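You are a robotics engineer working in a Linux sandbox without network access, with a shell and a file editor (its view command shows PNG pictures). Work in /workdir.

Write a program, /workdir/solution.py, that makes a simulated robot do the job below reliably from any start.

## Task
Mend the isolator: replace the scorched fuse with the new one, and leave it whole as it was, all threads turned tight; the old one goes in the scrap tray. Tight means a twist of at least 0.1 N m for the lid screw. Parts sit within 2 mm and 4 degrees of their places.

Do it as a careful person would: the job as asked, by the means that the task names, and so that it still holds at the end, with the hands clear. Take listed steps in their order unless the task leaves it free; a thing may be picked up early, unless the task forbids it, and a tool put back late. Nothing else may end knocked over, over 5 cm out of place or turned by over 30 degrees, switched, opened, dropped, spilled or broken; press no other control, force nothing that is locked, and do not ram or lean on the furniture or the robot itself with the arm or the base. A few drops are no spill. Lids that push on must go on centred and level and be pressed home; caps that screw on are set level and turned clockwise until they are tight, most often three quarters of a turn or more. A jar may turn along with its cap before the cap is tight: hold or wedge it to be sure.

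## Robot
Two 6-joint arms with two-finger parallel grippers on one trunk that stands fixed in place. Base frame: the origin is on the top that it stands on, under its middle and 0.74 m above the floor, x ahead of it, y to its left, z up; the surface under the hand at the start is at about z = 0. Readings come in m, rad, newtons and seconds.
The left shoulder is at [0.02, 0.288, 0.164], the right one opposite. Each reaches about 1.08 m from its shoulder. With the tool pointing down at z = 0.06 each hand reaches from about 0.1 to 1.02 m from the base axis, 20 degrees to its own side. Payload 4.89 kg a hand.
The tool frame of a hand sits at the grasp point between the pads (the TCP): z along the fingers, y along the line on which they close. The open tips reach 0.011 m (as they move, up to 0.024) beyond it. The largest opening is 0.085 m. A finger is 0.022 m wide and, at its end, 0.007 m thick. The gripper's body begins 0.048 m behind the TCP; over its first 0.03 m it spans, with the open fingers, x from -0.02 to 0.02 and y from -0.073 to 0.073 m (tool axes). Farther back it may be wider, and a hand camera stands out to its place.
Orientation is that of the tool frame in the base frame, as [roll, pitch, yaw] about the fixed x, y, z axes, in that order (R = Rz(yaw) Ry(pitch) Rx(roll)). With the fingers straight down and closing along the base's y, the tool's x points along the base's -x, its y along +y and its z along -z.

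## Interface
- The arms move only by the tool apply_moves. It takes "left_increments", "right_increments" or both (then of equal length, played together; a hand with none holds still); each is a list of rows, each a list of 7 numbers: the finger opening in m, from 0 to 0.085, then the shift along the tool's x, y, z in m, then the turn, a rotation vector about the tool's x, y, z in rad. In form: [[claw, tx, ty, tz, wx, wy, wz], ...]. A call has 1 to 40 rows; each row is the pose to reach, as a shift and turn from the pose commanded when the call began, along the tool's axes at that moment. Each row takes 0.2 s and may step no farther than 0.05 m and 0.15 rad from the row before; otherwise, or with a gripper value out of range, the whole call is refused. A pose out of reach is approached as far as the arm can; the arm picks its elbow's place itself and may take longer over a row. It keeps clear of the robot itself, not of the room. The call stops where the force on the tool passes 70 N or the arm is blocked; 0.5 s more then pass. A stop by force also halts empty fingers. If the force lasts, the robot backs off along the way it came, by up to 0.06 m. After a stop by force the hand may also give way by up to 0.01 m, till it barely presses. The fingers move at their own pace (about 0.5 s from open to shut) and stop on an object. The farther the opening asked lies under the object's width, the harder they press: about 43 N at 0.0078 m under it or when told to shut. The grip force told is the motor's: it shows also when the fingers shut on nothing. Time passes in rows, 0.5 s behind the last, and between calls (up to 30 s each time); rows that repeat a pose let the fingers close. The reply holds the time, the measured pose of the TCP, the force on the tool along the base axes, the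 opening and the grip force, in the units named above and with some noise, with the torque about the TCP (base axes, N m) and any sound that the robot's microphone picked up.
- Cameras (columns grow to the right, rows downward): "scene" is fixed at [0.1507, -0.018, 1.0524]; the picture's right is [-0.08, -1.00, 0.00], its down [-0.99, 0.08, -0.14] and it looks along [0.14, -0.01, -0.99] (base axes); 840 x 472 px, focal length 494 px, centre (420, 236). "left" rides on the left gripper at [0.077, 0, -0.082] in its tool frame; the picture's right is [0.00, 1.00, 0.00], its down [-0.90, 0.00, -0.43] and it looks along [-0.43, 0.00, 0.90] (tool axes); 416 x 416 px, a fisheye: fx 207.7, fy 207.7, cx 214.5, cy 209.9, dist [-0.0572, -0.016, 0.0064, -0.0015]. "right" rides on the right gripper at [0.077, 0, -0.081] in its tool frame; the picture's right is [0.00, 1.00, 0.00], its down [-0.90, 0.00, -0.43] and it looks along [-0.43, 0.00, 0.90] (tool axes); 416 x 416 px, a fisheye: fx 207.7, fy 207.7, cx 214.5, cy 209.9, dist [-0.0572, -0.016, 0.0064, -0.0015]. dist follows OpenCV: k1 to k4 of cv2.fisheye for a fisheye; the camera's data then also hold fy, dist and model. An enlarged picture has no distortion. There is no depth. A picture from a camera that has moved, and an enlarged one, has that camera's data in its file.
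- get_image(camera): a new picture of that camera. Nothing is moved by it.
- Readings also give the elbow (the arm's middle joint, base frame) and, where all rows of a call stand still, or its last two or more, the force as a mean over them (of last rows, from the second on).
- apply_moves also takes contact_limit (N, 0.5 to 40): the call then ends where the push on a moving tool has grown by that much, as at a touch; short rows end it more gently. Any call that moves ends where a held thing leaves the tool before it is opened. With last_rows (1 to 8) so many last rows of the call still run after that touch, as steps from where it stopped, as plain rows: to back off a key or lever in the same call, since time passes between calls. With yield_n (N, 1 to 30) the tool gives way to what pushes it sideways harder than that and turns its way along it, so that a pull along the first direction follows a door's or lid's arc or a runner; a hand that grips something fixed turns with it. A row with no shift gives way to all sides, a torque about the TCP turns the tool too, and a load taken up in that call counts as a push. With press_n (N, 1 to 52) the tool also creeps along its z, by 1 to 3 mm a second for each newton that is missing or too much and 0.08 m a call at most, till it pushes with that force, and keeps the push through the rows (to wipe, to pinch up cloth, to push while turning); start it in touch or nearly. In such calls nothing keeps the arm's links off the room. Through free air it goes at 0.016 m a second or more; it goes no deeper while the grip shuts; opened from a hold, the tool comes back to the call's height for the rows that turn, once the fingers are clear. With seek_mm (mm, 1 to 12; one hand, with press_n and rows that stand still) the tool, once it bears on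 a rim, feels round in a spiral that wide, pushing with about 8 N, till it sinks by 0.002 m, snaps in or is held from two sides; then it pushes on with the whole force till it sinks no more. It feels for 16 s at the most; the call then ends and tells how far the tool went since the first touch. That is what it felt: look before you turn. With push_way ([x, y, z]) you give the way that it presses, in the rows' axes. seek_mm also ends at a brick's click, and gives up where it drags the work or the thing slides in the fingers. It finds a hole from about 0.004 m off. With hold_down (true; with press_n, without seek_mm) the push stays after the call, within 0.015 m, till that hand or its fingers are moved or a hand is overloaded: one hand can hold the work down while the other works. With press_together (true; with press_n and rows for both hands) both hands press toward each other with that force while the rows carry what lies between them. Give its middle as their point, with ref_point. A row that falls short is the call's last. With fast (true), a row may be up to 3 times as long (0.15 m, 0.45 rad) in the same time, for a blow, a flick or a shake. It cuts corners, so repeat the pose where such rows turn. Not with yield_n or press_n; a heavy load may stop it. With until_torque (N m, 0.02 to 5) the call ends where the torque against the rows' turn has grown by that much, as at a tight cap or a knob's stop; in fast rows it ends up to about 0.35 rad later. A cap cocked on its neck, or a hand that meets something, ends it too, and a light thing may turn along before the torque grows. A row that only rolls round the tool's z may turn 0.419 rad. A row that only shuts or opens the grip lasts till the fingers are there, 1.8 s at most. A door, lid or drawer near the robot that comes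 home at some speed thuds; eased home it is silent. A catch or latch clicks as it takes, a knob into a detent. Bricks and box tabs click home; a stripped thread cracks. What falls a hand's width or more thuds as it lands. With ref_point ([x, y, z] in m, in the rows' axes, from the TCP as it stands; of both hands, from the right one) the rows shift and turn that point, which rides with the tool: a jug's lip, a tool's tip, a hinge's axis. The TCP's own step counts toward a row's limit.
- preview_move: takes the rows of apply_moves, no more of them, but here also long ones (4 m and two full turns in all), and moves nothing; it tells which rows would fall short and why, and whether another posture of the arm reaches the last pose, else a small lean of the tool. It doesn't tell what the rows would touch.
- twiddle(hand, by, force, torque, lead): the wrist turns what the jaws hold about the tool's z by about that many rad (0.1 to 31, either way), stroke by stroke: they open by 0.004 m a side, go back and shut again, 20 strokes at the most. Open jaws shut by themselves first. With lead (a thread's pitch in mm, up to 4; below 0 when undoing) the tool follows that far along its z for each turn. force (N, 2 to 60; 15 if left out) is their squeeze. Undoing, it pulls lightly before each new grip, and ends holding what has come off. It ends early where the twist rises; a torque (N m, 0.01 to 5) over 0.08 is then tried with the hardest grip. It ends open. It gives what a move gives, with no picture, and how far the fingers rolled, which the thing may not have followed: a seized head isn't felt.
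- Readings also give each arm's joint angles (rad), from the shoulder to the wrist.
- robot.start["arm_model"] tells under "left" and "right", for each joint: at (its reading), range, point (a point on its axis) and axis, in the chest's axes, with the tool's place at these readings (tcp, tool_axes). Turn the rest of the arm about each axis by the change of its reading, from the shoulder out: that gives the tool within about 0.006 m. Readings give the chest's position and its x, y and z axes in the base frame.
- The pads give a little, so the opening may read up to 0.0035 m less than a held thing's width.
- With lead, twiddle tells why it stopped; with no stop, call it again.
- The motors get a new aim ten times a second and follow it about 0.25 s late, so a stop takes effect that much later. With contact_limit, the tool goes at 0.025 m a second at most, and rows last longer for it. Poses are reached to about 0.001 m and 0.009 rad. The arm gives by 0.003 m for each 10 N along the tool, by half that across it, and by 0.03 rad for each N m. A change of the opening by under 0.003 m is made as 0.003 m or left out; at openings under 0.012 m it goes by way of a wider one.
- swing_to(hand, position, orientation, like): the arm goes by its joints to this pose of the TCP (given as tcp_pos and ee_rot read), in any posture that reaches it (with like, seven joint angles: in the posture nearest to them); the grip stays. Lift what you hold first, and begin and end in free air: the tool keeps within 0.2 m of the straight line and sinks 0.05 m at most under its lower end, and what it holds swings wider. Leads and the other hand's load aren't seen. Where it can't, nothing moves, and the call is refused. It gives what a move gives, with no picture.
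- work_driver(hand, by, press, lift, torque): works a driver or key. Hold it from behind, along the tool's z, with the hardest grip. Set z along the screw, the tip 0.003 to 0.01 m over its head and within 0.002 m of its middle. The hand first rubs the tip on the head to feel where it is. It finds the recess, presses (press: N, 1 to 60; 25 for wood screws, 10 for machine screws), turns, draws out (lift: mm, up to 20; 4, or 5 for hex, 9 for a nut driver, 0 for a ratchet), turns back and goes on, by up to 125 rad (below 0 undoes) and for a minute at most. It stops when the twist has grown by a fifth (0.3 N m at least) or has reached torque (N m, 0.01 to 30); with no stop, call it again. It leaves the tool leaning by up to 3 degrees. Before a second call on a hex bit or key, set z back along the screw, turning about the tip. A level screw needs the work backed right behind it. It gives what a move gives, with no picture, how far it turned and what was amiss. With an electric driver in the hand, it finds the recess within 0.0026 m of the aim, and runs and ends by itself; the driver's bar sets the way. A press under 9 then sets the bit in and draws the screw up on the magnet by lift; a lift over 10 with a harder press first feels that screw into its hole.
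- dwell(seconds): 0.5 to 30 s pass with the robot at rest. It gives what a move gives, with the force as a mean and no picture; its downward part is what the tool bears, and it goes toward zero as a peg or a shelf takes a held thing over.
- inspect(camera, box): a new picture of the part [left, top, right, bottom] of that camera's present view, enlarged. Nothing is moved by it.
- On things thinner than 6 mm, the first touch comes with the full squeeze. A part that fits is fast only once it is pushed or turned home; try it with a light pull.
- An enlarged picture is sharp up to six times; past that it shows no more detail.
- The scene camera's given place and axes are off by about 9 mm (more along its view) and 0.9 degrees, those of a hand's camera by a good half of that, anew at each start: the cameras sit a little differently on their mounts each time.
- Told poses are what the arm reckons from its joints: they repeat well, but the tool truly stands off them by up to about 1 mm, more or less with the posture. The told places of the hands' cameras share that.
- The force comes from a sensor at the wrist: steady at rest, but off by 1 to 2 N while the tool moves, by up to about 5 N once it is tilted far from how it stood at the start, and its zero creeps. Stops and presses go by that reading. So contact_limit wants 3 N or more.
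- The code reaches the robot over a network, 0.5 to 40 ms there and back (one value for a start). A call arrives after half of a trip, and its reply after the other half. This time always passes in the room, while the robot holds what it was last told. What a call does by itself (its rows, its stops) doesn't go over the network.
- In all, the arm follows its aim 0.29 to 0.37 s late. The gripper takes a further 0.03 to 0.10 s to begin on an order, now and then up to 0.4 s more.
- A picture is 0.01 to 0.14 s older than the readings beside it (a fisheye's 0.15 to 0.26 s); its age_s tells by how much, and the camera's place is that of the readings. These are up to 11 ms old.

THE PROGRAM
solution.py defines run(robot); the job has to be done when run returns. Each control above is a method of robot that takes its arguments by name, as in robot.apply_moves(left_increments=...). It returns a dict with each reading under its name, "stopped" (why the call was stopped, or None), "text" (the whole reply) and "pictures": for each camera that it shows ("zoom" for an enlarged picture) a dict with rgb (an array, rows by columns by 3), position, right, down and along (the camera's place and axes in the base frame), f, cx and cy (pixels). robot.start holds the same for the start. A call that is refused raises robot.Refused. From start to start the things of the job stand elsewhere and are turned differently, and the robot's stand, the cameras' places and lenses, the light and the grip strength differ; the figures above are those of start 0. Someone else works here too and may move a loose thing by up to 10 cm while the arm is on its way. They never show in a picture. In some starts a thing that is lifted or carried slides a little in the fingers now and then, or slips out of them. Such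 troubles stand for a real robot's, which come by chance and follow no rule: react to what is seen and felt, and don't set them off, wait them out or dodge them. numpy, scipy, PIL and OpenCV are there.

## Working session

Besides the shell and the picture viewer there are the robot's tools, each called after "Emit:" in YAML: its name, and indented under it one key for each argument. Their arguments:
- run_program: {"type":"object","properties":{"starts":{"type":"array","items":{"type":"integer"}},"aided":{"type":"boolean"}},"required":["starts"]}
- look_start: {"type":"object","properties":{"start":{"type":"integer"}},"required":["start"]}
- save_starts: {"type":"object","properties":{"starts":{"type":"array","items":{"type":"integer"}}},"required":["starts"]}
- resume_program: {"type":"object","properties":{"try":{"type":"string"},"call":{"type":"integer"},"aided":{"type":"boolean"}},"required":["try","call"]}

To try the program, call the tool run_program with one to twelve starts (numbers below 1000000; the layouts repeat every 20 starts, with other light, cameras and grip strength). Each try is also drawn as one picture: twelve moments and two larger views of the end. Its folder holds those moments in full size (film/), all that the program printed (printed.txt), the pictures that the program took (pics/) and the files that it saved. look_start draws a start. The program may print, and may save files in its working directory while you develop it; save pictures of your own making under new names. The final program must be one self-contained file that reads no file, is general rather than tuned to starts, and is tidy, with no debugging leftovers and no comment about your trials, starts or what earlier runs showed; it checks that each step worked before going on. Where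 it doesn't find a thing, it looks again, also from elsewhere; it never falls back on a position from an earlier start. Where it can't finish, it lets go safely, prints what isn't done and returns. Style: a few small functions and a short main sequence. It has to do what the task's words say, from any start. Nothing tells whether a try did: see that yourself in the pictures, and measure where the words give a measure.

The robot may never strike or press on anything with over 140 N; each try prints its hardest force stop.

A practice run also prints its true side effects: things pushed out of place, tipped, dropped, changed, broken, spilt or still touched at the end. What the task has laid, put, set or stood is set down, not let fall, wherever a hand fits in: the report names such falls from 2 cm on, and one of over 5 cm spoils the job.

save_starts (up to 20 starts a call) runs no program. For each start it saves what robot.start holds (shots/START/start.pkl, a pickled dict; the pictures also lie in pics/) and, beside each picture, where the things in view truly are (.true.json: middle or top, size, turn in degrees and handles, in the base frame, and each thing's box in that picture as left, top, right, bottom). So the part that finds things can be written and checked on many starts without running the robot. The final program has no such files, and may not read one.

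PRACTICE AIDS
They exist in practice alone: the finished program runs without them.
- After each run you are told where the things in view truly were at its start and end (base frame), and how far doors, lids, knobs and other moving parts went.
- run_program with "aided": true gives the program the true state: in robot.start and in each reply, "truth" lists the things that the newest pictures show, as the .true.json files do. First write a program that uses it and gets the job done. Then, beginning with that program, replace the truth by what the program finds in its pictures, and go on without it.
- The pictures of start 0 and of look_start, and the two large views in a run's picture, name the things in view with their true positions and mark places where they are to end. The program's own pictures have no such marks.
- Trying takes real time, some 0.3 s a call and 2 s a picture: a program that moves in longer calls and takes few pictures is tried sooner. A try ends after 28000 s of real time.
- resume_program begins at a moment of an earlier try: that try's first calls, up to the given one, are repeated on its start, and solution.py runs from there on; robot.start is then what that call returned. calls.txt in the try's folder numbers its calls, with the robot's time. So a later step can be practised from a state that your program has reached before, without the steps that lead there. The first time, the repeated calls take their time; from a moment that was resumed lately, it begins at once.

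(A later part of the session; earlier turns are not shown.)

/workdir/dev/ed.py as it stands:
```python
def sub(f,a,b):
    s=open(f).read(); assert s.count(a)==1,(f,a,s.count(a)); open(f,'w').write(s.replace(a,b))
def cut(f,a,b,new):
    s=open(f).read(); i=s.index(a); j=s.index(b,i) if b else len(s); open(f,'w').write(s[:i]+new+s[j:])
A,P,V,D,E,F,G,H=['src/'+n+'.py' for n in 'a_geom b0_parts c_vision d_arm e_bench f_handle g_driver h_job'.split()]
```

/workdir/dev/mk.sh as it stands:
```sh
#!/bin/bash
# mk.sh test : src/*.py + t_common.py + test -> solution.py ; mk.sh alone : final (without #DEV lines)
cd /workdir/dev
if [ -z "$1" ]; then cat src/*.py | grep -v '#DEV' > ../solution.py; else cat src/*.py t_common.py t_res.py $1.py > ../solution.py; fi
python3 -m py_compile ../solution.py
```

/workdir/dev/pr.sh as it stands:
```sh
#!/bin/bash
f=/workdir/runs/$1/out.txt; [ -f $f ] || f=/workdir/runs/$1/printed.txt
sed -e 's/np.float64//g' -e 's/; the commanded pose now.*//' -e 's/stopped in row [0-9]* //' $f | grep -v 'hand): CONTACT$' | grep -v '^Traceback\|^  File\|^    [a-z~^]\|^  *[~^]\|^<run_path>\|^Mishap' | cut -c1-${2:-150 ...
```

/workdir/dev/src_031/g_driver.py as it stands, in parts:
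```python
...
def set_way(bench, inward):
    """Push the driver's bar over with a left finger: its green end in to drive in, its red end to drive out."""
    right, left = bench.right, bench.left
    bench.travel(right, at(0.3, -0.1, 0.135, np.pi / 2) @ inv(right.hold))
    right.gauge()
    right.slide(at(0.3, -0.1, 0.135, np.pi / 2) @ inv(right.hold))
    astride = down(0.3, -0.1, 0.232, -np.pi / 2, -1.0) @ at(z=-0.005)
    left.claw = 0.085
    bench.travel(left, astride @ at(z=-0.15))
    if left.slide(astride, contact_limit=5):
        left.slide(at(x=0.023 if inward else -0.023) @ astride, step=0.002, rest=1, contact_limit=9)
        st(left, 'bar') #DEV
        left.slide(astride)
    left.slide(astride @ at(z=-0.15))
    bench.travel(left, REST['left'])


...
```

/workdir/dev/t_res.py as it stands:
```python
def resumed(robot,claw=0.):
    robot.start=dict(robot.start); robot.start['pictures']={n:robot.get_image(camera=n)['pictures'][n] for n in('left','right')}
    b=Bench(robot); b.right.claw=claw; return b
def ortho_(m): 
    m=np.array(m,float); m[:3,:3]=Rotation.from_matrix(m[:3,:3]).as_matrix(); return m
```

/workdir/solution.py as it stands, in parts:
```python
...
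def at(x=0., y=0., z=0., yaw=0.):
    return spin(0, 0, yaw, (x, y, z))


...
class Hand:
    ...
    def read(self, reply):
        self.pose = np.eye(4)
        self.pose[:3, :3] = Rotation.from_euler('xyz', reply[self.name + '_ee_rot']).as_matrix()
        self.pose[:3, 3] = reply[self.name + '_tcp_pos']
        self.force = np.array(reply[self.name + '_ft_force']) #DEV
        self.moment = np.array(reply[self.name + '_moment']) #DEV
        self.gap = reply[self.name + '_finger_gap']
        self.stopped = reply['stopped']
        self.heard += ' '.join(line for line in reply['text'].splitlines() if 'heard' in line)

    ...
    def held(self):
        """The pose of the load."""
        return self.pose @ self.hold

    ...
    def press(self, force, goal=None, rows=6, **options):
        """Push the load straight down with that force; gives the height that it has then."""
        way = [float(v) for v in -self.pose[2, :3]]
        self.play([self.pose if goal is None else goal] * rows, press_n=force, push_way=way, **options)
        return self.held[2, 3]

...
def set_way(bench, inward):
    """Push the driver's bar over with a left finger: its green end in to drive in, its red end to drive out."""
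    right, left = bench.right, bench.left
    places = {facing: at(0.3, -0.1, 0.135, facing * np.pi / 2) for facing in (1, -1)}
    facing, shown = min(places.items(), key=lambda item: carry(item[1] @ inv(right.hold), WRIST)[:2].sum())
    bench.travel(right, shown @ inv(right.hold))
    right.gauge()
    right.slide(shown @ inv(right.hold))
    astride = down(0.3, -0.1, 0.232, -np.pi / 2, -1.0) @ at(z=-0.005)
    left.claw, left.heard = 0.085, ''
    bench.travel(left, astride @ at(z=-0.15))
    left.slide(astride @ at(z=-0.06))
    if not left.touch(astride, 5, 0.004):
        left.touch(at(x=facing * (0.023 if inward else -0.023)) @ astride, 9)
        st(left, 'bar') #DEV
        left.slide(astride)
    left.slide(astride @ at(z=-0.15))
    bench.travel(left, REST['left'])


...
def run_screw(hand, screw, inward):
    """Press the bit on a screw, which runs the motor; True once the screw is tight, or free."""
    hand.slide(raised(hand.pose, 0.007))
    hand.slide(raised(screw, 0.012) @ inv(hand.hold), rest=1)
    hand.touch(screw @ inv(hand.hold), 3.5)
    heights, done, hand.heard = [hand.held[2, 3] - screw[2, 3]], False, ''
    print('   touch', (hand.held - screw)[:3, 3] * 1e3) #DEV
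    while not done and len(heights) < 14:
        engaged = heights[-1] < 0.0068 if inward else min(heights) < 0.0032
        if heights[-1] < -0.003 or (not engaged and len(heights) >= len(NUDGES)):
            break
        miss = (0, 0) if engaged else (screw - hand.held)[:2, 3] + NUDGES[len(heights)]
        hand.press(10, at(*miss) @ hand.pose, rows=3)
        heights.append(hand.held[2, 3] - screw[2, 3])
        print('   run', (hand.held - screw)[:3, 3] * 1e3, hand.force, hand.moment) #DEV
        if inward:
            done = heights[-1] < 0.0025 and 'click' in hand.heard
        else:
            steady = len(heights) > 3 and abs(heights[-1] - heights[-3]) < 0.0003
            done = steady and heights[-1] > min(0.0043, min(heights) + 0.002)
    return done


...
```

View /workdir/pics/w7.png

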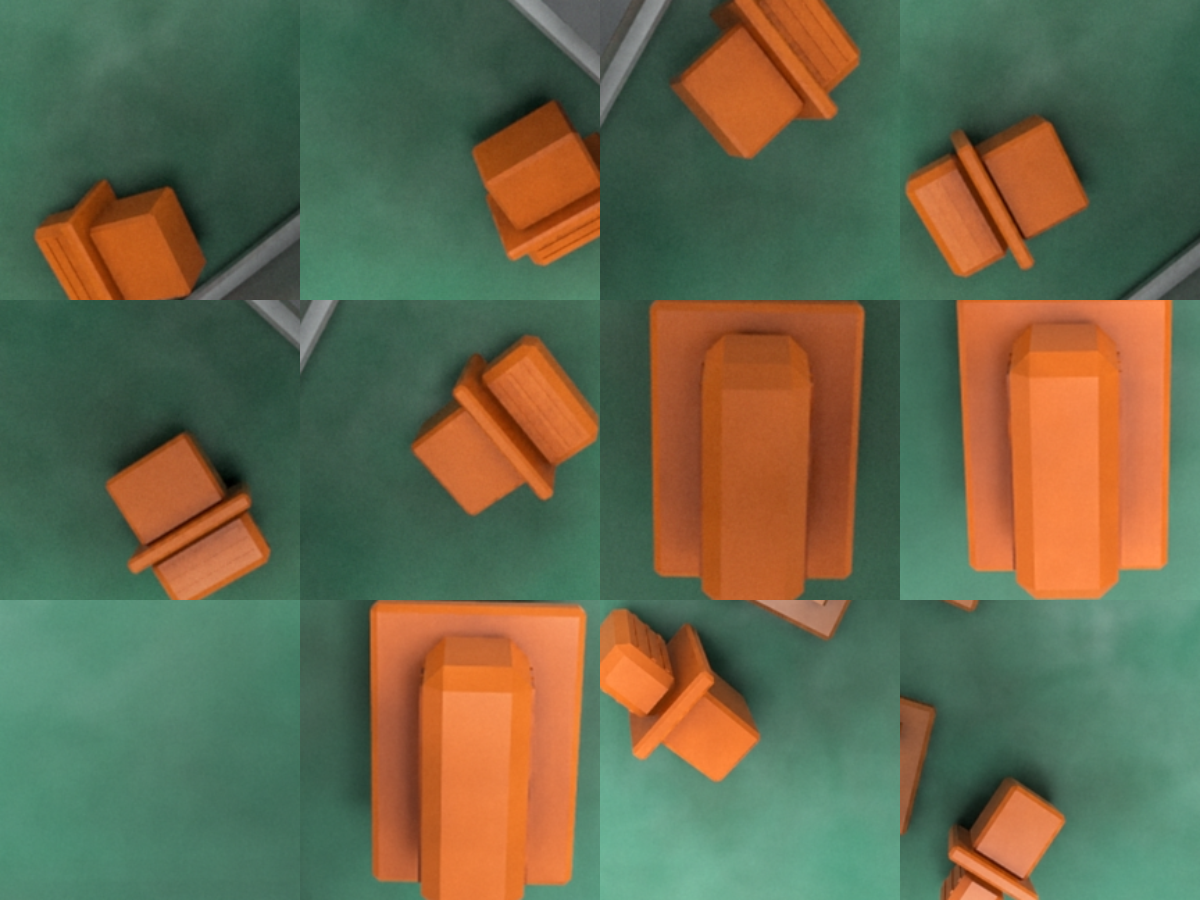

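```bash
cd /workdir/dev; ./pr.sh 049_start109 130 | sed -n '/== tighten/,/== press the plug/p' | grep -v 'sight\|bias' | head -75
```

```text
== tighten the lid screws 320 491
grasp        [330 t512] r p[ 0.2164 -0.4912  0.1987] F[ 1.5  1.2 -0.9] M[ 0.01  0.26 -0.12] gap 0.042
   gauge screwdriver [ 0.93  0.83  0.81 -0.09  0.01  0.59] [-0. -0.  0.]
   [342 t539] heard: click
bar          [342 t539] l p[ 0.3229 -0.0958  0.2348] F[ 1.4 -0.9  0.8] M[ 0.12  0.21 -0.33] gap 0.0851
   gauge screwdriver [ 0.93  0.83  0.81 -0.03 -0.06  0.57] [-0.  0. -0.]
   tip touch [ 0.7407 -0.301   0.3954]
   tip [2.8299 2.2097 0.0333] 0.78
   gauge screwdriver [ 0.89  0.82  0.8  -0.09 -0.12  0.56] [-0. -0.  0.]
   touch [ 0.6582 -0.071   6.3202]
   run [0.8221 0.3207 5.9417] [ 0.2 -2.7  5.7] [ 0.21 -0.06  0.2 ]
   run [0.5889 0.0271 5.4306] [ 0.2 -2.6  5.6] [ 0.2  -0.03  0.19]
   run [0.4889 0.0271 5.1306] [-0.2 -2.7  5.7] [ 0.22 -0.03  0.19]
   run [0.5916 0.0223 4.7306] [-0.1 -2.6  6.5] [0.2  0.02 0.19]
   run [0.5889 0.0271 4.3306] [ 0.  -2.7  7.4] [0.2  0.07 0.21]
   run [0.5273 0.3054 3.8307] [-0.2 -2.8  5.7] [0.22 0.   0.21]
   run [0.594  0.312  3.5203] [-0.2 -2.8  5.5] [0.23 0.03 0.21]
   run [0.594  0.312  3.1203] [-0.2 -2.8  5.7] [0.24 0.04 0.2 ]
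   run [0.3528 0.3288 2.6361] [ 0.1 -2.4  5.2] [ 0.17 -0.05  0.16]
   run [0.5889 0.0271 1.2306] [ 0.2 -2.7  4.4] [0.22 0.   0.23]
   [369 t572] heard: click
   run [0.8746 0.0611 1.1319] [ 0.2 -2.8  8. ] [0.1  0.03 0.83]
   gauge screwdriver [ 0.89  0.79  0.79 -0.09 -0.12  0.49] [ 0.  0. -0.]
   tip touch [ 0.7653 -0.3075  0.1025]
   tip [-0.1252 -0.1352  0.0006] 0.75
   gauge screwdriver [ 0.92  0.82  0.82 -0.09 -0.12  0.57] [0. 0. 0.]
   touch [1.7815 0.5059 7.8565]
   run [-1.4014 -1.016   6.5184] [ 0.5 -2.1  1.1] [0.39 0.15 0.23]
   run [-1.1133  0.0891  5.344 ] [-0.4 -2.1  5.2] [0.17 0.01 0.14]
   run [-1.145   0.3659  4.9561] [-0.5 -2.   5.1] [ 0.19 -0.02  0.14]
   run [-1.245   0.4659  4.5561] [ 0.1 -1.6  4.8] [ 0.28 -0.16  0.14]
   run [-0.9119  0.56    4.1688] [-0.2 -2.1  5.7] [ 0.23 -0.02  0.16]
   run [-0.9119  0.16    3.8688] [ 0.1 -1.9  5.4] [ 0.27 -0.12  0.15]
   run [-0.745  -0.0341  3.4561] [-0.4 -1.8  5.3] [ 0.25 -0.02  0.14]
   run [-1.145   0.1659  2.9561] [-0.2 -1.8  5.2] [ 0.26 -0.06  0.13]
   run [-1.0784  0.263   2.4623] [-0.1 -1.8  5.4] [ 0.25 -0.05  0.14]
   run [-1.1784  0.163   2.0623] [-0.4 -2.   5.6] [ 0.23 -0.01  0.14]
   run [-1.1573  0.1083  1.0443] [-0.7 -1.8  3.4] [ 0.23 -0.02  0.18]
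   run [-1.1976  0.0054  1.0445] [-0.4 -1.5  7.5] [ 0.09 -0.02  0.72]
   run [-1.0626  0.2947  0.9565] [ 0.1 -3.1  8. ] [ 0.1  -0.02  0.74]
   gauge screwdriver [ 0.84  0.79  0.77 -0.09 -0.12  0.57] [ 0.  0. -0.]
   tip touch [-0.0823  0.5325  0.1175]
   tip [-0.3668  0.0803 -0.    ] 0.75
   gauge screwdriver [ 0.71  0.37  0.35 -0.11 -0.14  0.14] [0. 0. 0.]
   touch [-1.5273 -0.0697  1.377 ]
   run [-1.2847  0.0944  1.1801] [-1.2 -2.9  8.2] [0.07 0.21 0.26]
   run [-0.9905  0.0135  1.1872] [-0.8 -2.9  8.7] [0.04 0.18 0.29]
   run [-1.0905  0.1135  1.0872] [-0.7 -2.8  8.3] [0.1  0.09 0.31]
   run [-1.1905  0.1135  0.8872] [-0.4 -2.4  6.2] [0.07 0.09 0.3 ]
   run [-0.9241  0.2111  0.8913] [ 0.  -2.3  6.1] [0.13 0.06 0.29]
   run [-0.8693  0.3272  0.8955] [-0.3 -2.6  6.4] [0.12 0.03 0.4 ]
   run [-0.8647  0.4198  0.8955] [-0.3 -2.6  6.2] [ 0.16 -0.07  0.48]
   run [-0.7647  0.3198  0.8955] [-0.5 -2.4  6.7] [0.12 0.   0.34]
   run [-0.882   0.1733  0.8914] [ 0.4 -2.7  6.7] [0.16 0.05 0.7 ]
   run [-0.882   0.0733  0.8914] [ 0.1 -2.3  6.8] [0.12 0.05 0.59]
   run [-0.8781  0.0659  0.8914] [ 0.1 -2.5  6.8] [0.12 0.02 0.57]
   run [-0.882   0.1733  0.8914] [ 0.1 -2.9  6.8] [ 0.15 -0.03  0.78]
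   [425 t630] heard: click
   run [-1.0486  0.3499  0.8913] [-0.6 -2.8  6.9] [ 0.15 -0.01  0.58]
   gauge screwdriver [ 0.94  0.84  0.82 -0.09 -0.12  0.58] [ 0.  0. -0.]
   tip touch [-0.771   1.157   0.1949]
   tip [-0.0183  0.595   0.004 ] 0.72
   stow [ 0.2364 -0.4387  6.9147] [ 1.6  0.2 -4.4]
== press the plug home 441 652
```

```bash
cd /workdir/dev; cat > e57.py <<'E'
from ed import *
sub(D,"        self.moment = np.array(reply[self.name + '_moment']) #DEV\n","        self.moment = np.array(reply[self.name + '_moment']) #DEV\n        self.twist = reply[self.name + '_moment'][2]\n")
sub(G,"""    heights, done, hand.heard = [hand.held[2, 3] - screw[2, 3]], False, ''
""","""    heights, idle_twist = [hand.held[2, 3] - screw[2, 3]], hand.twist
    done, hand.heard = False, ''
""")
sub(G,"len(heights) < 14:","len(heights) < 16:")
sub(G,"hand.press(10, at(*miss)","hand.press(10 + 0.25 * len(heights), at(*miss)")
sub(G,"and 'click' in hand.heard","and ('click' in hand.heard or hand.twist > idle_twist + 0.5)")
sub(G,"    left.claw, left.heard = 0.085, ''\n","    left.claw = 0.085\n")
E
PYTHONPATH=. python3 e57.py; ./mk.sh; cp -r src src_050; awk 'length>120{print FNR": "length}' ../solution.py; grep -n 'DEV\|SPY\|LOG\|tshow\|print' ../solution.py; sed -n '/^def run_screw/,/^def stow/p' ../solution.py; tail -22 ../solution.py
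```

```text
1099:    footprint = np.array([(x, y, 0) for x in np.linspace(-1, 1, 13) for y in np.linspace(-1, 1, 7)]) * part.half
1105:        room = on_map(free, placed(poses, footprint + part.middle)).min(axis=1)
1350:        print(f'Mishap: {mishap}')
1416:            print('Not done:', '; '.join(name for name, *_ in STEPS[index:]))
1419:        print('The isolator is mended.')
def run_screw(hand, screw, inward):
    """Press the bit on a screw, which runs the motor; True once the screw is tight, or free."""
    hand.slide(raised(hand.pose, 0.007))
    hand.slide(raised(screw, 0.012) @ inv(hand.hold), rest=1)
    hand.touch(screw @ inv(hand.hold), 3.5)
    heights, idle_twist = [hand.held[2, 3] - screw[2, 3]], hand.twist
    done, hand.heard = False, ''
    while not done and len(heights) < 16:
        engaged = heights[-1] < 0.0068 if inward else min(heights) < 0.0032
        if heights[-1] < -0.003 or (not engaged and len(heights) >= len(NUDGES)):
            break
        miss = (0, 0) if engaged else (screw - hand.held)[:2, 3] + NUDGES[len(heights)]
        hand.press(10 + 0.25 * len(heights), at(*miss) @ hand.pose, rows=3)
        heights.append(hand.held[2, 3] - screw[2, 3])
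        if inward:
            done = heights[-1] < 0.0025 and ('click' in hand.heard or hand.twist > idle_twist + 0.5)
        else:
            steady = len(heights) > 3 and abs(heights[-1] - heights[-3]) < 0.0003
            done = steady and heights[-1] > min(0.0043, min(heights) + 0.002)
    return done


def draw_out(hand, inward):
    """Take the push and then the twist off the bit, so that it doesn't bind in the screw, and lift it clear."""
    hand.slide(raised(hand.pose, 0.004))
    hand.slide(hand.held @ at(yaw=0.05 if inward else -0.05) @ inv(hand.hold))
    hand.slide(raised(hand.pose, LID_TOP + 0.027 - hand.held[2, 3]), step=0.005)


def stow_driver(bench):
STEPS = (('find the things', get_ready),
         ('pull the plug', remove, PLUG),
         ('undo the screws and take the lid off', open_lid),
         ('take the guard off', remove, GUARD),
         ('put the scorched fuse in the scrap tray', scrap_old_fuse),
         ('press the new fuse in', install, NEW_FUSE),
         ('put the guard back', install, GUARD),
         ('put the lid back', install, LID),
         ('tighten the lid screws', work_screws, True),
         ('press the plug home', install, PLUG))


def run(robot):
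    bench = Bench(robot)
    for index, (name, *step) in enumerate(STEPS):
        if not perform(bench, *step):
            print('Not done:', '; '.join(name for name, *_ in STEPS[index:]))
            break
    else:
        print('The isolator is mended.')
    succeeds(bench, free_hands)
    succeeds(bench, stand_clear)
```

Emit:
run_program:
  starts: [3020,3041,3062,3083,3104,3125,3146,3167,3188,3209,3230,3251]

```text
start 3020: the program ran to its end; ended at 740 s after 463 calls; force stops 0; side effects: none; picture: runs/050_start3020/film.png
truly, at the start (base frame, m): isolator middle [0.219, -0.066, 0.026], turned -84.0 degrees; isolator lid middle [0.225, -0.065, 0.059], turned -84.0 degrees; new fuse middle [0.46, -0.15, 0.011], turned -80.0 degrees; lid screw middle [0.235, -0.152, 0.049], turned -84.0 degrees; orange service plug middle [0.231, -0.113, 0.057], turned -84.0 degrees; scrap top [0.37, 0.185, 0.004], turned -88.0 degrees; leaflet middle [0.692, -0.159, 0.133], turned -90.0 degrees; electric cross screwdriver middle [0.434, -0.406, 0.159], turned -72.0 degrees; way bar (green end pushed in: it drives in; red: o middle [0.429, -0.407, 0.108], slid to 0.005 (shut -0.005, open 0.005); scrap tray middle [0.37, 0.185, 0.011], turned -88.0 degrees; tool block middle [0.435, -0.405, 0.035], turned -72.0 degrees; fuse rest middle [0.4, -0.255, 0.009], turned -87.0 degrees; screw stand middle [0.315, -0.255, 0.009], turned -92.0 degrees; return tags bin middle [0.745, 0.46, 0.04], turned -88.0 degrees
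truly, at the end (base frame, m): isolator middle [0.219, -0.066, 0.026], turned -84.0 degrees; isolator lid middle [0.225, -0.065, 0.059], turned -84.0 degrees; new fuse middle [0.222, -0.035, 0.027], turned -84.0 degrees; lid screw middle [0.216, 0.023, 0.049], turned -29.0 degrees; lid screw middle [0.235, -0.152, 0.049], turned -12.0 degrees; orange service plug middle [0.231, -0.113, 0.057], turned 96.0 degrees; scorched fuse middle [0.37, 0.189, 0.015], turned -88.0 degrees; scrap top [0.37, 0.185, 0.004], turned -88.0 degrees; electric cross screwdriver middle [0.435, -0.408, 0.159], turned -72.0 degrees; way bar (green end pushed in: it drives in; red: o middle [0.43, -0.408, 0.108], slid to 0.005 (shut -0.005, open 0.005); tool block middle [0.435, -0.405, 0.035], turned -72.0 degrees; fuse rest middle [0.4, -0.255, 0.009], turned -87.0 degrees; screw stand middle [0.315, -0.255, 0.009], turned -92.0 degrees; leaflet middle [0.692, -0.159, 0.133], turned -90.0 degrees
truly, parts that move: way bar (green end pushed in: it drives in; red: o slides from -5 (shut) to 5 (open) mm: 5 at the start, -5 to 5 on the way, 5 at the end; electric cross screwdriver shaft turns from 0 (shut) to 360 (open) degrees: -0 at the start, -0 to 6130.7 on the way, 2953 at the end
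Mishap: the plug is not to be made out
The isolator is mended.

start 3041: the program ran to its end; ended at 651 s after 396 calls; force stops 0; side effects: none; picture: runs/050_start3041/film.png
truly, at the start (base frame, m): isolator middle [0.201, -0.115, 0.026], turned -149.0 degrees; isolator lid middle [0.205, -0.12, 0.059], turned -149.0 degrees; new fuse middle [0.45, -0.232, 0.011], turned 31.0 degrees; lid screw middle [0.28, -0.075, 0.049], turned -149.0 degrees; orange service plug middle [0.164, -0.145, 0.057], turned -149.0 degrees; scrap top [0.32, 0.135, 0.004], turned -88.0 degrees; leaflet middle [0.645, -0.05, 0.133], turned -90.0 degrees; electric cross screwdriver middle [0.219, -0.465, 0.159], turned -105.0 degrees; scrap tray middle [0.32, 0.135, 0.011], turned -88.0 degrees; fuse rest middle [0.35, -0.305, 0.009], turned -87.0 degrees; way bar (green end pushed in: it drives in; red: o middle [0.215, -0.464, 0.108], slid to 0.005 (shut -0.005, open 0.005); electric cross screwdriver shaft middle [0.22, -0.465, 0.055], turned to -0.0 degrees (shut 0.0, open 360.0)
truly, at the end (base frame, m): isolator middle [0.201, -0.115, 0.026], turned -149.0 degrees; isolator lid middle [0.205, -0.12, 0.059], turned -149.0 degrees; new fuse middle [0.231, -0.105, 0.027], turned 31.0 degrees; lid screw middle [0.28, -0.075, 0.049], turned -97.0 degrees; lid screw middle [0.129, -0.166, 0.049], turned 114.0 degrees; orange service plug middle [0.164, -0.145, 0.057], turned -149.0 degrees; scorched fuse middle [0.32, 0.136, 0.015], turned -88.0 degrees; scrap top [0.32, 0.135, 0.004], turned -88.0 degrees; electric cross screwdriver middle [0.222, -0.465, 0.159], turned -105.0 degrees; way bar (green end pushed in: it drives in; red: o middle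 [0.216, -0.464, 0.109], slid to 0.005 (shut -0.005, open 0.005); fuse rest middle [0.35, -0.305, 0.009], turned -87.0 degrees; screw stand middle [0.265, -0.305, 0.009], turned -92.0 degrees; tool block middle [0.22, -0.466, 0.035], turned -105.0 degrees
truly, parts that move: way bar (green end pushed in: it drives in; red: o slides from -5 (shut) to 5 (open) mm: 5 at the start, -5 to 5 on the way, 5 at the end; electric cross screwdriver shaft turns from 0 (shut) to 360 (open) degrees: -0 at the start, -0 to 6629.4 on the way, 3453.9 at the end
The isolator is mended.

start 3062: the program ran to its end; ended at 683 s after 409 calls; force stops 0; side effects: none; picture: runs/050_start3062/film.png
truly, at the start (base frame, m): isolator middle [0.216, -0.123, 0.026], turned -88.0 degrees; isolator lid middle [0.222, -0.123, 0.059], turned -88.0 degrees; new fuse middle [0.354, -0.157, 0.011], turned 90.0 degrees; lid screw middle [0.219, -0.035, 0.049], turned -88.0 degrees; lid screw middle [0.226, -0.211, 0.049], turned -88.0 degrees; orange service plug middle [0.224, -0.171, 0.057], turned -88.0 degrees; scrap top [0.32, 0.135, 0.004], turned -88.0 degrees; leaflet middle [0.541, -0.096, 0.133], turned -102.0 degrees; electric cross screwdriver middle [0.327, -0.441, 0.159], turned -98.0 degrees; way bar (green end pushed in: it drives in; red: o middle [0.322, -0.44, 0.108], slid to 0.005 (shut -0.005, open 0.005); electric cross screwdriver shaft middle [0.328, -0.441, 0.055], turned to -0.0 degrees (shut 0.0, open 360.0); tool block middle [0.328, -0.441, 0.035], turned -98.0 degrees; scrap tray middle [0.32, 0.135, 0.011], turned -88.0 degrees
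truly, at the end (base frame, m): isolator middle [0.216, -0.123, 0.026], turned -88.0 degrees; isolator lid middle [0.222, -0.123, 0.059], turned -88.0 degrees; new fuse middle [0.221, -0.094, 0.027], turned 92.0 degrees; lid screw middle [0.219, -0.035, 0.049], turned -95.0 degrees; lid screw middle [0.226, -0.211, 0.049], turned -135.0 degrees; orange service plug middle [0.224, -0.171, 0.057], turned -88.0 degrees; scorched fuse middle [0.321, 0.136, 0.015], turned -88.0 degrees; scrap top [0.32, 0.135, 0.004], turned -88.0 degrees; electric cross screwdriver middle [0.329, -0.44, 0.159], turned -99.0 degrees; way bar (green end pushed in: it drives in; red: o middle [0.324, -0.44, 0.109], slid to 0.005 (shut -0.005, open 0.005); electric cross screwdriver shaft middle [0.328, -0.442, 0.055], turned to 2794.9 degrees (shut 0.0, open 360.0); fuse rest middle [0.35, -0.305, 0.009], turned -87.0 degrees; tool block middle [0.328, -0.442, 0.035], turned -98.0 degrees; screw stand middle [0.265, -0.305, 0.009], turned -92.0 degrees; leaflet middle [0.541, -0.096, 0.133], turned -102.0 degrees
truly, parts that move: way bar (green end pushed in: it drives in; red: o slides from -5 (shut) to 5 (open) mm: 5 at the start, -5 to 5 on the way, 5 at the end; electric cross screwdriver shaft turns from 0 (shut) to 360 (open) degrees: -0 at the start, -0 to 5951.6 on the way, 2794.9 at the end
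The isolator is mended.

start 3083: the program ran to its end; ended at 479 s after 283 calls; force stops 0; side effects: none; picture: runs/050_start3083/film.png
truly, at the start (base frame, m): isolator middle [0.307, -0.067, 0.026], turned -79.0 degrees; isolator lid middle [0.314, -0.066, 0.059], turned -79.0 degrees; new fuse middle [0.447, -0.357, 0.011], turned 90.0 degrees; lid screw middle [0.33, -0.152, 0.049], turned -79.0 degrees; orange service plug middle [0.323, -0.113, 0.057], turned -79.0 degrees; scrap top [0.37, 0.185, 0.004], turned -88.0 degrees; return tags bin middle [0.745, 0.46, 0.04], turned -88.0 degrees; leaflet middle [0.663, 0.014, 0.133], turned -93.0 degrees; fuse rest middle [0.4, -0.255, 0.009], turned -87.0 degrees; scrap tray middle [0.37, 0.185, 0.011], turned -88.0 degrees; electric cross screwdriver middle [0.29, -0.429, 0.159], turned -119.0 degrees; way bar (green end pushed in: it drives in; red: o middle [0.286, -0.427, 0.108], slid to 0.005 (shut -0.005, open 0.005); screw stand middle [0.315, -0.255, 0.009], turned -92.0 degrees
truly, at the end (base frame, m): isolator middle [0.307, -0.067, 0.026], turned -79.0 degrees; yellow fuse guard middle [0.181, 0.175, 0.007], turned -79.0 degrees; isolator lid middle [0.15, -0.15, 0.013], turned -79.0 degrees; new fuse middle [0.308, -0.037, 0.027], turned 101.0 degrees; lid screw middle [0.133, -0.063, 0.011], turned 22.0 degrees; orange service plug middle [0.45, -0.07, 0.027], turned -80.0 degrees; scorched fuse middle [0.37, 0.186, 0.015], turned -88.0 degrees; scrap top [0.37, 0.185, 0.004], turned -88.0 degrees; electric cross screwdriver middle [0.294, -0.428, 0.159], turned -119.0 degrees; tool block middle [0.291, -0.429, 0.035], turned -119.0 degrees; fuse rest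 middle [0.4, -0.255, 0.009], turned -87.0 degrees; screw stand middle [0.315, -0.255, 0.009], turned -92.0 degrees
truly, parts that move: way bar (green end pushed in: it drives in; red: o slides from -5 (shut) to 5 (open) mm: 5 at the start, -5 to 5 on the way, -5 at the end; electric cross screwdriver shaft turns from 0 (shut) to 360 (open) degrees: -0 at the start, -0 to 5957.6 on the way, 5957.6 at the end
Mishap: the arm does not get there
Mishap: the arm does not get there
Mishap: the arm does not get there
Mishap: the arm does not get there
Mishap: the arm does not get there
Not done: put the guard back; put the lid back; tighten the lid screws; press the plug home

start 3104: the program ran to its end; ended at 666 s after 409 calls; force stops 0; side effects: none; picture: runs/050_start3104/film.png
truly, at the start (base frame, m): isolator middle [0.17, -0.165, 0.026], turned -103.0 degrees; isolator lid middle [0.176, -0.167, 0.059], turned -103.0 degrees; new fuse middle [0.372, -0.278, 0.011], turned -36.0 degrees; lid screw middle [0.195, -0.081, 0.049], turned -103.0 degrees; orange service plug middle [0.165, -0.214, 0.057], turned -103.0 degrees; scrap top [0.32, 0.085, 0.004], turned -88.0 degrees; leaflet middle [0.615, -0.08, 0.133], turned -93.0 degrees; electric cross screwdriver middle [0.205, -0.509, 0.159], turned -89.0 degrees; way bar (green end pushed in: it drives in; red: o middle [0.2, -0.509, 0.108], slid to 0.005 (shut -0.005, open 0.005); tool block middle [0.206, -0.509, 0.035], turned -89.0 degrees; fuse rest middle [0.35, -0.355, 0.009], turned -87.0 degrees; scrap tray middle [0.32, 0.085, 0.011], turned -88.0 degrees; screw stand middle [0.265, -0.355, 0.009], turned -92.0 degrees
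truly, at the end (base frame, m): isolator middle [0.17, -0.165, 0.026], turned -103.0 degrees; isolator lid middle [0.176, -0.167, 0.059], turned -103.0 degrees; new fuse middle [0.183, -0.137, 0.027], turned 77.0 degrees; lid screw middle [0.195, -0.081, 0.049], turned -145.0 degrees; lid screw middle [0.157, -0.253, 0.049], turned -139.0 degrees; orange service plug middle [0.165, -0.214, 0.057], turned -103.0 degrees; scorched fuse middle [0.32, 0.085, 0.015], turned -88.0 degrees; scrap top [0.32, 0.085, 0.004], turned -88.0 degrees; electric cross screwdriver middle [0.208, -0.511, 0.159], turned -90.0 degrees; fuse rest middle [0.35, -0.355, 0.009], turned -87.0 degrees; way bar (green end pushed in: it drives in; red: o middle [0.202, -0.51, 0.109], slid to 0.005 (shut -0.005, open 0.005); screw stand middle [0.265, -0.355, 0.009], turned -92.0 degrees; tool block middle [0.206, -0.509, 0.035], turned -89.0 degrees; leaflet middle [0.615, -0.08, 0.133], turned -93.0 degrees
truly, parts that move: way bar (green end pushed in: it drives in; red: o slides from -5 (shut) to 5 (open) mm: 5 at the start, -5 to 5 on the way, 5 at the end; electric cross screwdriver shaft turns from 0 (shut) to 360 (open) degrees: -0 at the start, -116.4 to 6272.3 on the way, 3118.7 at the end
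The isolator is mended.

start 3125: the program ran to its end; ended at 655 s after 417 calls; force stops 0; side effects: none; picture: runs/050_start3125/film.png
truly, at the start (base frame, m): isolator middle [0.353, -0.095, 0.026], turned -56.0 degrees; isolator lid middle [0.358, -0.092, 0.059], turned -56.0 degrees; new fuse middle [0.155, -0.167, 0.011], turned -105.0 degrees; lid screw middle [0.309, -0.019, 0.049], turned -56.0 degrees; lid screw middle [0.407, -0.165, 0.049], turned -56.0 degrees; orange service plug middle [0.385, -0.131, 0.057], turned -56.0 degrees; scrap top [0.32, 0.135, 0.004], turned -88.0 degrees; leaflet middle [0.624, -0.009, 0.133], turned -96.0 degrees; electric cross screwdriver middle [0.325, -0.479, 0.159], turned -93.0 degrees; way bar (green end pushed in: it drives in; red: o middle [0.321, -0.479, 0.108], slid to 0.005 (shut -0.005, open 0.005); scrap tray middle [0.32, 0.135, 0.011], turned -88.0 degrees; tool block middle [0.326, -0.479, 0.035], turned -93.0 degrees; return tags bin middle [0.695, 0.41, 0.04], turned -88.0 degrees; fuse rest middle [0.35, -0.305, 0.009], turned -87.0 degrees
truly, at the end (base frame, m): isolator middle [0.352, -0.095, 0.026], turned -56.0 degrees; isolator lid middle [0.358, -0.092, 0.059], turned -56.0 degrees; lid screw middle [0.308, -0.019, 0.049], turned -129.0 degrees; lid screw middle [0.407, -0.165, 0.049], turned 83.0 degrees; orange service plug middle [0.385, -0.132, 0.057], turned -56.0 degrees; scorched fuse middle [0.319, 0.136, 0.015], turned -88.0 degrees; scrap top [0.32, 0.135, 0.004], turned -88.0 degrees; electric cross screwdriver middle [0.327, -0.482, 0.159], turned -92.0 degrees; way bar (green end pushed in: it drives in; red: o middle [0.321, -0.481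, 0.109], slid to 0.005 (shut -0.005, open 0.005); fuse rest middle [0.35, -0.305, 0.009], turned -87.0 degrees; screw stand middle [0.265, -0.305, 0.009], turned -92.0 degrees; tool block middle [0.326, -0.479, 0.035], turned -93.0 degrees
truly, parts that move: way bar (green end pushed in: it drives in; red: o slides from -5 (shut) to 5 (open) mm: 5 at the start, -5 to 5 on the way, 5 at the end; electric cross screwdriver shaft turns from 0 (shut) to 360 (open) degrees: -0 at the start, -0 to 6024.8 on the way, 2894.5 at the end
The isolator is mended.

start 3146: the program ran to its end; ended at 203 s after 141 calls; force stops 0; side effects: none; picture: runs/050_start3146/film.png
truly, at the start (base frame, m): isolator middle [0.154, -0.144, 0.026], turned -102.0 degrees; isolator lid middle [0.16, -0.145, 0.059], turned -102.0 degrees; new fuse middle [0.385, -0.212, 0.011], turned -149.0 degrees; lid screw middle [0.179, -0.059, 0.049], turned -102.0 degrees; lid screw middle [0.141, -0.231, 0.049], turned -102.0 degrees; orange service plug middle [0.15, -0.192, 0.057], turned -102.0 degrees; scrap top [0.27, 0.085, 0.004], turned -88.0 degrees; electric cross screwdriver middle [0.31, -0.48, 0.159], turned -72.0 degrees; way bar (green end pushed in: it drives in; red: o middle [0.306, -0.481, 0.108], slid to 0.005 (shut -0.005, open 0.005); electric cross screwdriver shaft middle [0.311, -0.48, 0.055], turned to -0.0 degrees (shut 0.0, open 360.0); tool block middle [0.311, -0.48, 0.035], turned -72.0 degrees; leaflet middle [0.594, -0.159, 0.133], turned -91.0 degrees; fuse rest middle [0.3, -0.355, 0.009], turned -87.0 degrees; screw stand middle [0.215, -0.355, 0.009], turned -92.0 degrees; scrap tray middle [0.27, 0.085, 0.011], turned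 -88.0 degrees
truly, at the end (base frame, m): isolator middle [0.154, -0.144, 0.026], turned -102.0 degrees; isolator lid middle [0.16, -0.145, 0.059], turned -102.0 degrees; new fuse middle [0.385, -0.212, 0.011], turned -149.0 degrees; lid screw middle [0.179, -0.059, 0.049], turned -102.0 degrees; lid screw middle [0.141, -0.231, 0.049], turned -102.0 degrees; orange service plug middle [0.15, -0.192, 0.057], turned -102.0 degrees; scrap top [0.27, 0.085, 0.004], turned -88.0 degrees; electric cross screwdriver middle [0.31, -0.48, 0.159], turned -72.0 degrees; way bar (green end pushed in: it drives in; red: o middle [0.306, -0.481, 0.108], slid to 0.005 (shut -0.005, open 0.005); electric cross screwdriver shaft middle [0.311, -0.48, 0.055], turned to -0.0 degrees (shut 0.0, open 360.0); fuse rest middle [0.3, -0.355, 0.009], turned -87.0 degrees; tool block middle [0.311, -0.48, 0.035], turned -72.0 degrees; leaflet middle [0.594, -0.159, 0.133], turned -91.0 degrees; screw stand middle [0.215, -0.355, 0.009], turned -92.0 degrees; return tags bin middle [0.645, 0.36, 0.04], turned -88.0 degrees
truly, parts that move: way bar (green end pushed in: it drives in; red: o slides from -5 (shut) to 5 (open) mm: 5 at the start, 5 to 5 on the way, 5 at the end; electric cross screwdriver shaft turns from 0 (shut) to 360 (open) degrees: -0 at the start, -0 to -0 on the way, -0 at the end
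Mishap: the lid is not to be seen
Mishap: the lid is not to be seen
Mishap: the lid is not to be seen
Mishap: the lid is not to be seen
Mishap: the lid is not to be seen
Not done: find the things; pull the plug; undo the screws and take the lid off; take the guard off; put the scorched fuse in the scrap tray; press the new fuse in; put the guard back; put the lid back; tighten the lid screws; press the plug home

start 3167: the program ran to its end; ended at 790 s after 471 calls; force stops 0; side effects: none; picture: runs/050_start3167/film.png
truly, at the start (base frame, m): isolator middle [0.308, -0.137, 0.026], turned -19.0 degrees; isolator lid middle [0.31, -0.13, 0.059], turned -19.0 degrees; new fuse middle [0.412, -0.443, 0.011], turned -136.0 degrees; lid screw middle [0.227, -0.101, 0.049], turned -19.0 degrees; lid screw middle [0.393, -0.159, 0.049], turned -19.0 degrees; orange service plug middle [0.355, -0.146, 0.057], turned -19.0 degrees; scrap top [0.37, 0.135, 0.004], turned -88.0 degrees; electric cross screwdriver middle [0.307, -0.442, 0.159], turned -73.0 degrees; leaflet middle [0.655, -0.123, 0.133], turned -91.0 degrees; way bar (green end pushed in: it drives in; red: o middle [0.302, -0.444, 0.108], slid to 0.005 (shut -0.005, open 0.005); scrap tray middle [0.37, 0.135, 0.011], turned -88.0 degrees; fuse rest middle [0.4, -0.305, 0.009], turned -87.0 degrees; electric cross screwdriver shaft middle [0.307, -0.442, 0.055], turned to -0.0 degrees (shut 0.0, open 360.0); tool block middle [0.308, -0.442, 0.035], turned -73.0 degrees; screw stand middle [0.315, -0.305, 0.009], turned -92.0 degrees; return tags bin middle [0.745, 0.41, 0.04], turned -88.0 degrees
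truly, at the end (base frame, m): isolator middle [0.308, -0.137, 0.026], turned -19.0 degrees; isolator lid middle [0.31, -0.131, 0.059], turned -19.0 degrees; new fuse middle [0.282, -0.121, 0.027], turned 161.0 degrees; lid screw middle [0.227, -0.102, 0.049], turned 136.0 degrees; lid screw middle [0.393, -0.16, 0.049], turned 89.0 degrees; orange service plug middle [0.355, -0.146, 0.057], turned 161.0 degrees; scorched fuse middle [0.37, 0.135, 0.015], turned -88.0 degrees; scrap top [0.37, 0.135, 0.004], turned -88.0 degrees; electric cross screwdriver middle [0.309, -0.443, 0.159], turned -73.0 degrees; fuse rest middle [0.4, -0.305, 0.009], turned -87.0 degrees; tool block middle [0.307, -0.442, 0.035], turned -73.0 degrees; screw stand middle [0.315, -0.305, 0.009], turned -92.0 degrees; leaflet middle [0.655, -0.123, 0.133], turned -91.0 degrees
truly, parts that move: way bar (green end pushed in: it drives in; red: o slides from -5 (shut) to 5 (open) mm: 5 at the start, -5 to 5 on the way, 5 at the end; electric cross screwdriver shaft turns from 0 (shut) to 360 (open) degrees: -0 at the start, -0 to 6228.7 on the way, 3053.6 at the end
Mishap: the plug is not to be made out
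The isolator is mended.

start 3188: the program ran to its end; ended at 674 s after 406 calls; force stops 0; side effects: none; picture: runs/050_start3188/film.png
truly, at the start (base frame, m): isolator middle [0.163, -0.173, 0.026], turned -152.0 degrees; isolator lid middle [0.166, -0.178, 0.059], turned -152.0 degrees; new fuse middle [0.347, -0.125, 0.011], turned 67.0 degrees; lid screw middle [0.243, -0.136, 0.049], turned -152.0 degrees; lid screw middle [0.088, -0.22, 0.049], turned -152.0 degrees; orange service plug middle [0.123, -0.201, 0.057], turned -152.0 degrees; scrap top [0.37, 0.085, 0.004], turned -88.0 degrees; electric cross screwdriver middle [0.364, -0.539, 0.159], turned -110.0 degrees; way bar (green end pushed in: it drives in; red: o middle [0.359, -0.537, 0.108], slid to 0.005 (shut -0.005, open 0.005); leaflet middle [0.7, -0.155, 0.133], turned -92.0 degrees; electric cross screwdriver shaft middle [0.365, -0.539, 0.055], turned to -0.0 degrees (shut 0.0, open 360.0); scrap tray middle [0.37, 0.085, 0.011], turned -88.0 degrees; tool block middle [0.365, -0.539, 0.035], turned -110.0 degrees; fuse rest middle [0.4, -0.355, 0.009], turned -87.0 degrees; screw stand middle [0.315, -0.355, 0.009], turned -92.0 degrees
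truly, at the end (base frame, m): isolator middle [0.163, -0.173, 0.026], turned -152.0 degrees; isolator lid middle [0.165, -0.179, 0.059], turned -152.0 degrees; new fuse middle [0.193, -0.164, 0.027], turned 28.0 degrees; lid screw middle [0.243, -0.137, 0.049], turned -6.0 degrees; lid screw middle [0.088, -0.22, 0.049], turned 56.0 degrees; orange service plug middle [0.123, -0.201, 0.057], turned -152.0 degrees; scorched fuse middle [0.373, 0.085, 0.015], turned -178.0 degrees; scrap top [0.37, 0.085, 0.004], turned -88.0 degrees; electric cross screwdriver middle [0.364, -0.541, 0.159], turned -110.0 degrees; way bar (green end pushed in: it drives in; red: o middle [0.359, -0.539, 0.109], slid to 0.005 (shut -0.005, open 0.005); fuse rest middle [0.4, -0.355, 0.009], turned -87.0 degrees; screw stand middle [0.315, -0.355, 0.009], turned -92.0 degrees; electric cross screwdriver shaft middle [0.363, -0.54, 0.055], turned to 2657.1 degrees (shut 0.0, open 360.0); tool block middle [0.363, -0.54, 0.035], turned -110.0 degrees
truly, parts that move: way bar (green end pushed in: it drives in; red: o slides from -5 (shut) to 5 (open) mm: 5 at the start, -5 to 5 on the way, 5 at the end; electric cross screwdriver shaft turns from 0 (shut) to 360 (open) degrees: -0 at the start, -0 to 5747.8 on the way, 2657.1 at the end
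The isolator is mended.

start 3209: the program ran to its end; ended at 760 s after 479 calls; force stops 0; side effects: none; picture: runs/050_start3209/film.png
truly, at the start (base frame, m): isolator middle [0.311, -0.123, 0.026], turned -91.0 degrees; isolator lid middle [0.318, -0.123, 0.059], turned -91.0 degrees; new fuse middle [0.436, -0.213, 0.011], turned 161.0 degrees; lid screw middle [0.32, -0.035, 0.049], turned -91.0 degrees; lid screw middle [0.316, -0.211, 0.049], turned -91.0 degrees; orange service plug middle [0.317, -0.171, 0.057], turned -91.0 degrees; scrap top [0.32, 0.135, 0.004], turned -88.0 degrees; leaflet middle [0.646, -0.176, 0.133], turned -94.0 degrees; fuse rest middle [0.35, -0.305, 0.009], turned -87.0 degrees; electric cross screwdriver middle [0.211, -0.493, 0.159], turned -115.0 degrees; scrap tray middle [0.32, 0.135, 0.011], turned -88.0 degrees; way bar (green end pushed in: it drives in; red: o middle [0.207, -0.491, 0.108], slid to 0.005 (shut -0.005, open 0.005); screw stand middle [0.265, -0.305, 0.009], turned -92.0 degrees; return tags bin middle [0.695, 0.41, 0.04], turned -88.0 degrees; electric cross screwdriver shaft middle [0.212, -0.494, 0.055], turned to -0.0 degrees (shut 0.0, open 360.0)
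truly, at the end (base frame, m): isolator middle [0.311, -0.123, 0.026], turned -91.0 degrees; isolator lid middle [0.318, -0.122, 0.059], turned -91.0 degrees; new fuse middle [0.318, -0.093, 0.027], turned -91.0 degrees; lid screw middle [0.32, -0.035, 0.049], turned -138.0 degrees; lid screw middle [0.316, -0.211, 0.049], turned 53.0 degrees; orange service plug middle [0.317, -0.171, 0.057], turned -91.0 degrees; scorched fuse middle [0.321, 0.137, 0.015], turned -88.0 degrees; scrap top [0.32, 0.135, 0.004], turned -88.0 degrees; electric cross screwdriver middle [0.212, -0.493, 0.159], turned -116.0 degrees; way bar (green end pushed in: it drives in; red: o middle [0.208, -0.491, 0.109], slid to 0.005 (shut -0.005, open 0.005); fuse rest middle [0.35, -0.305, 0.009], turned -87.0 degrees; screw stand middle [0.265, -0.305, 0.009], turned -92.0 degrees; leaflet middle [0.646, -0.176, 0.133], turned -94.0 degrees; tool block middle [0.212, -0.493, 0.035], turned -115.0 degrees
truly, parts that move: way bar (green end pushed in: it drives in; red: o slides from -5 (shut) to 5 (open) mm: 5 at the start, -5 to 5 on the way, 5 at the end; electric cross screwdriver shaft turns from 0 (shut) to 360 (open) degrees: -0 at the start, -0 to 15371.8 on the way, 12144.3 at the end
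Mishap: something slipped out of the fingers
The isolator is mended.

start 3230: the program ran to its end; ended at 713 s after 433 calls; force stops 0; side effects: none; picture: runs/050_start3230/film.png
truly, at the start (base frame, m): isolator middle [0.231, -0.092, 0.026], turned -71.0 degrees; isolator lid middle [0.237, -0.09, 0.059], turned -71.0 degrees; new fuse middle [0.446, -0.255, 0.011], turned -97.0 degrees; lid screw middle [0.208, -0.007, 0.049], turned -71.0 degrees; lid screw middle [0.266, -0.173, 0.049], turned -71.0 degrees; orange service plug middle [0.253, -0.135, 0.057], turned -71.0 degrees; scrap top [0.32, 0.135, 0.004], turned -88.0 degrees; leaflet middle [0.652, -0.007, 0.133], turned -87.0 degrees; fuse rest middle [0.35, -0.305, 0.009], turned -87.0 degrees; electric cross screwdriver middle [0.238, -0.466, 0.159], turned -109.0 degrees; way bar (green end pushed in: it drives in; red: o middle [0.234, -0.464, 0.108], slid to 0.005 (shut -0.005, open 0.005); screw stand middle [0.265, -0.305, 0.009], turned -92.0 degrees; electric cross screwdriver shaft middle [0.239, -0.466, 0.055], turned to -0.0 degrees (shut 0.0, open 360.0); tool block middle [0.239, -0.466, 0.035], turned -109.0 degrees; scrap tray middle [0.32, 0.135, 0.011], turned -88.0 degrees; return tags bin middle [0.695, 0.41, 0.04], turned -88.0 degrees
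truly, at the end (base frame, m): isolator middle [0.231, -0.096, 0.026], turned -71.0 degrees; isolator lid middle [0.236, -0.09, 0.062], turned -70.0 degrees; new fuse middle [0.446, -0.255, 0.011], turned -97.0 degrees; lid screw middle [0.16, 0.112, 0.004], turned -150.0 degrees; lid screw middle [0.267, -0.171, 0.057], turned 84.0 degrees; orange service plug middle [0.37, -0.07, 0.027], turned -71.0 degrees; scrap top [0.32, 0.135, 0.004], turned -88.0 degrees; electric cross screwdriver middle [0.236, -0.465, 0.159], turned -109.0 degrees; way bar (green end pushed in: it drives in; red: o middle [0.242, -0.467, 0.109], slid to -0.005 (shut -0.005, open 0.005); fuse rest middle [0.35, -0.305, 0.009], turned -87.0 degrees; screw stand middle [0.265, -0.305, 0.009], turned -92.0 degrees; tool block middle [0.239, -0.465, 0.035], turned -108.0 degrees
truly, parts that move: way bar (green end pushed in: it drives in; red: o slides from -5 (shut) to 5 (open) mm: 5 at the start, -5 to 5 on the way, -5 at the end; electric cross screwdriver shaft turns from 0 (shut) to 360 (open) degrees: -0 at the start, -0 to 7093.4 on the way, 7093.4 at the end
Mishap: something slipped out of the fingers
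Mishap: the lid does not come out
Mishap: the lid does not come out
Mishap: the lid does not come out
Mishap: the lid does not come out
Not done: undo the screws and take the lid off; take the guard off; put the scorched fuse in the scrap tray; press the new fuse in; put the guard back; put the lid back; tighten the lid screws; press the plug home

start 3251: the program ran to its end; ended at 703 s after 439 calls; force stops 0; side effects: none; picture: runs/050_start3251/film.png
truly, at the start (base frame, m): isolator middle [0.238, -0.105, 0.026], turned -59.0 degrees; isolator lid middle [0.244, -0.101, 0.059], turned -59.0 degrees; new fuse middle [0.448, -0.35, 0.011], turned 66.0 degrees; lid screw middle [0.199, -0.026, 0.049], turned -59.0 degrees; lid screw middle [0.289, -0.177, 0.049], turned -59.0 degrees; orange service plug middle [0.268, -0.143, 0.057], turned -59.0 degrees; scrap top [0.32, 0.135, 0.004], turned -88.0 degrees; electric cross screwdriver middle [0.27, -0.484, 0.159], turned -91.0 degrees; way bar (green end pushed in: it drives in; red: o middle [0.266, -0.484, 0.108], slid to 0.005 (shut -0.005, open 0.005); fuse rest middle [0.35, -0.305, 0.009], turned -87.0 degrees; leaflet middle [0.629, -0.151, 0.133], turned -99.0 degrees; tool block middle [0.271, -0.485, 0.035], turned -91.0 degrees; screw stand middle [0.265, -0.305, 0.009], turned -92.0 degrees; scrap tray middle [0.32, 0.135, 0.011], turned -88.0 degrees; return tags bin middle [0.695, 0.41, 0.04], turned -88.0 degrees
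truly, at the end (base frame, m): isolator middle [0.238, -0.105, 0.026], turned -59.0 degrees; isolator lid middle [0.244, -0.101, 0.059], turned -59.0 degrees; new fuse middle [0.229, -0.076, 0.028], turned -59.0 degrees; lid screw middle [0.199, -0.026, 0.049], turned 111.0 degrees; lid screw middle [0.289, -0.177, 0.049], turned -179.0 degrees; orange service plug middle [0.268, -0.143, 0.057], turned -59.0 degrees; scorched fuse middle [0.32, 0.136, 0.015], turned -88.0 degrees; scrap top [0.32, 0.135, 0.004], turned -88.0 degrees; electric cross screwdriver middle [0.273, -0.484, 0.159], turned -91.0 degrees; way bar (green end pushed in: it drives in; red: o middle [0.267, -0.485, 0.109], slid to 0.005 (shut -0.005, open 0.005); fuse rest middle [0.35, -0.305, 0.009], turned -87.0 degrees; screw stand middle [0.265, -0.305, 0.009], turned -92.0 degrees; tool block middle [0.27, -0.486, 0.035], turned -91.0 degrees; leaflet middle [0.629, -0.151, 0.133], turned -99.0 degrees
truly, parts that move: way bar (green end pushed in: it drives in; red: o slides from -5 (shut) to 5 (open) mm: 5 at the start, -5 to 5 on the way, 5 at the end; electric cross screwdriver shaft turns from 0 (shut) to 360 (open) degrees: -0 at the start, -0 to 5833.2 on the way, 2729.4 at the end
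The isolator is mended.
```

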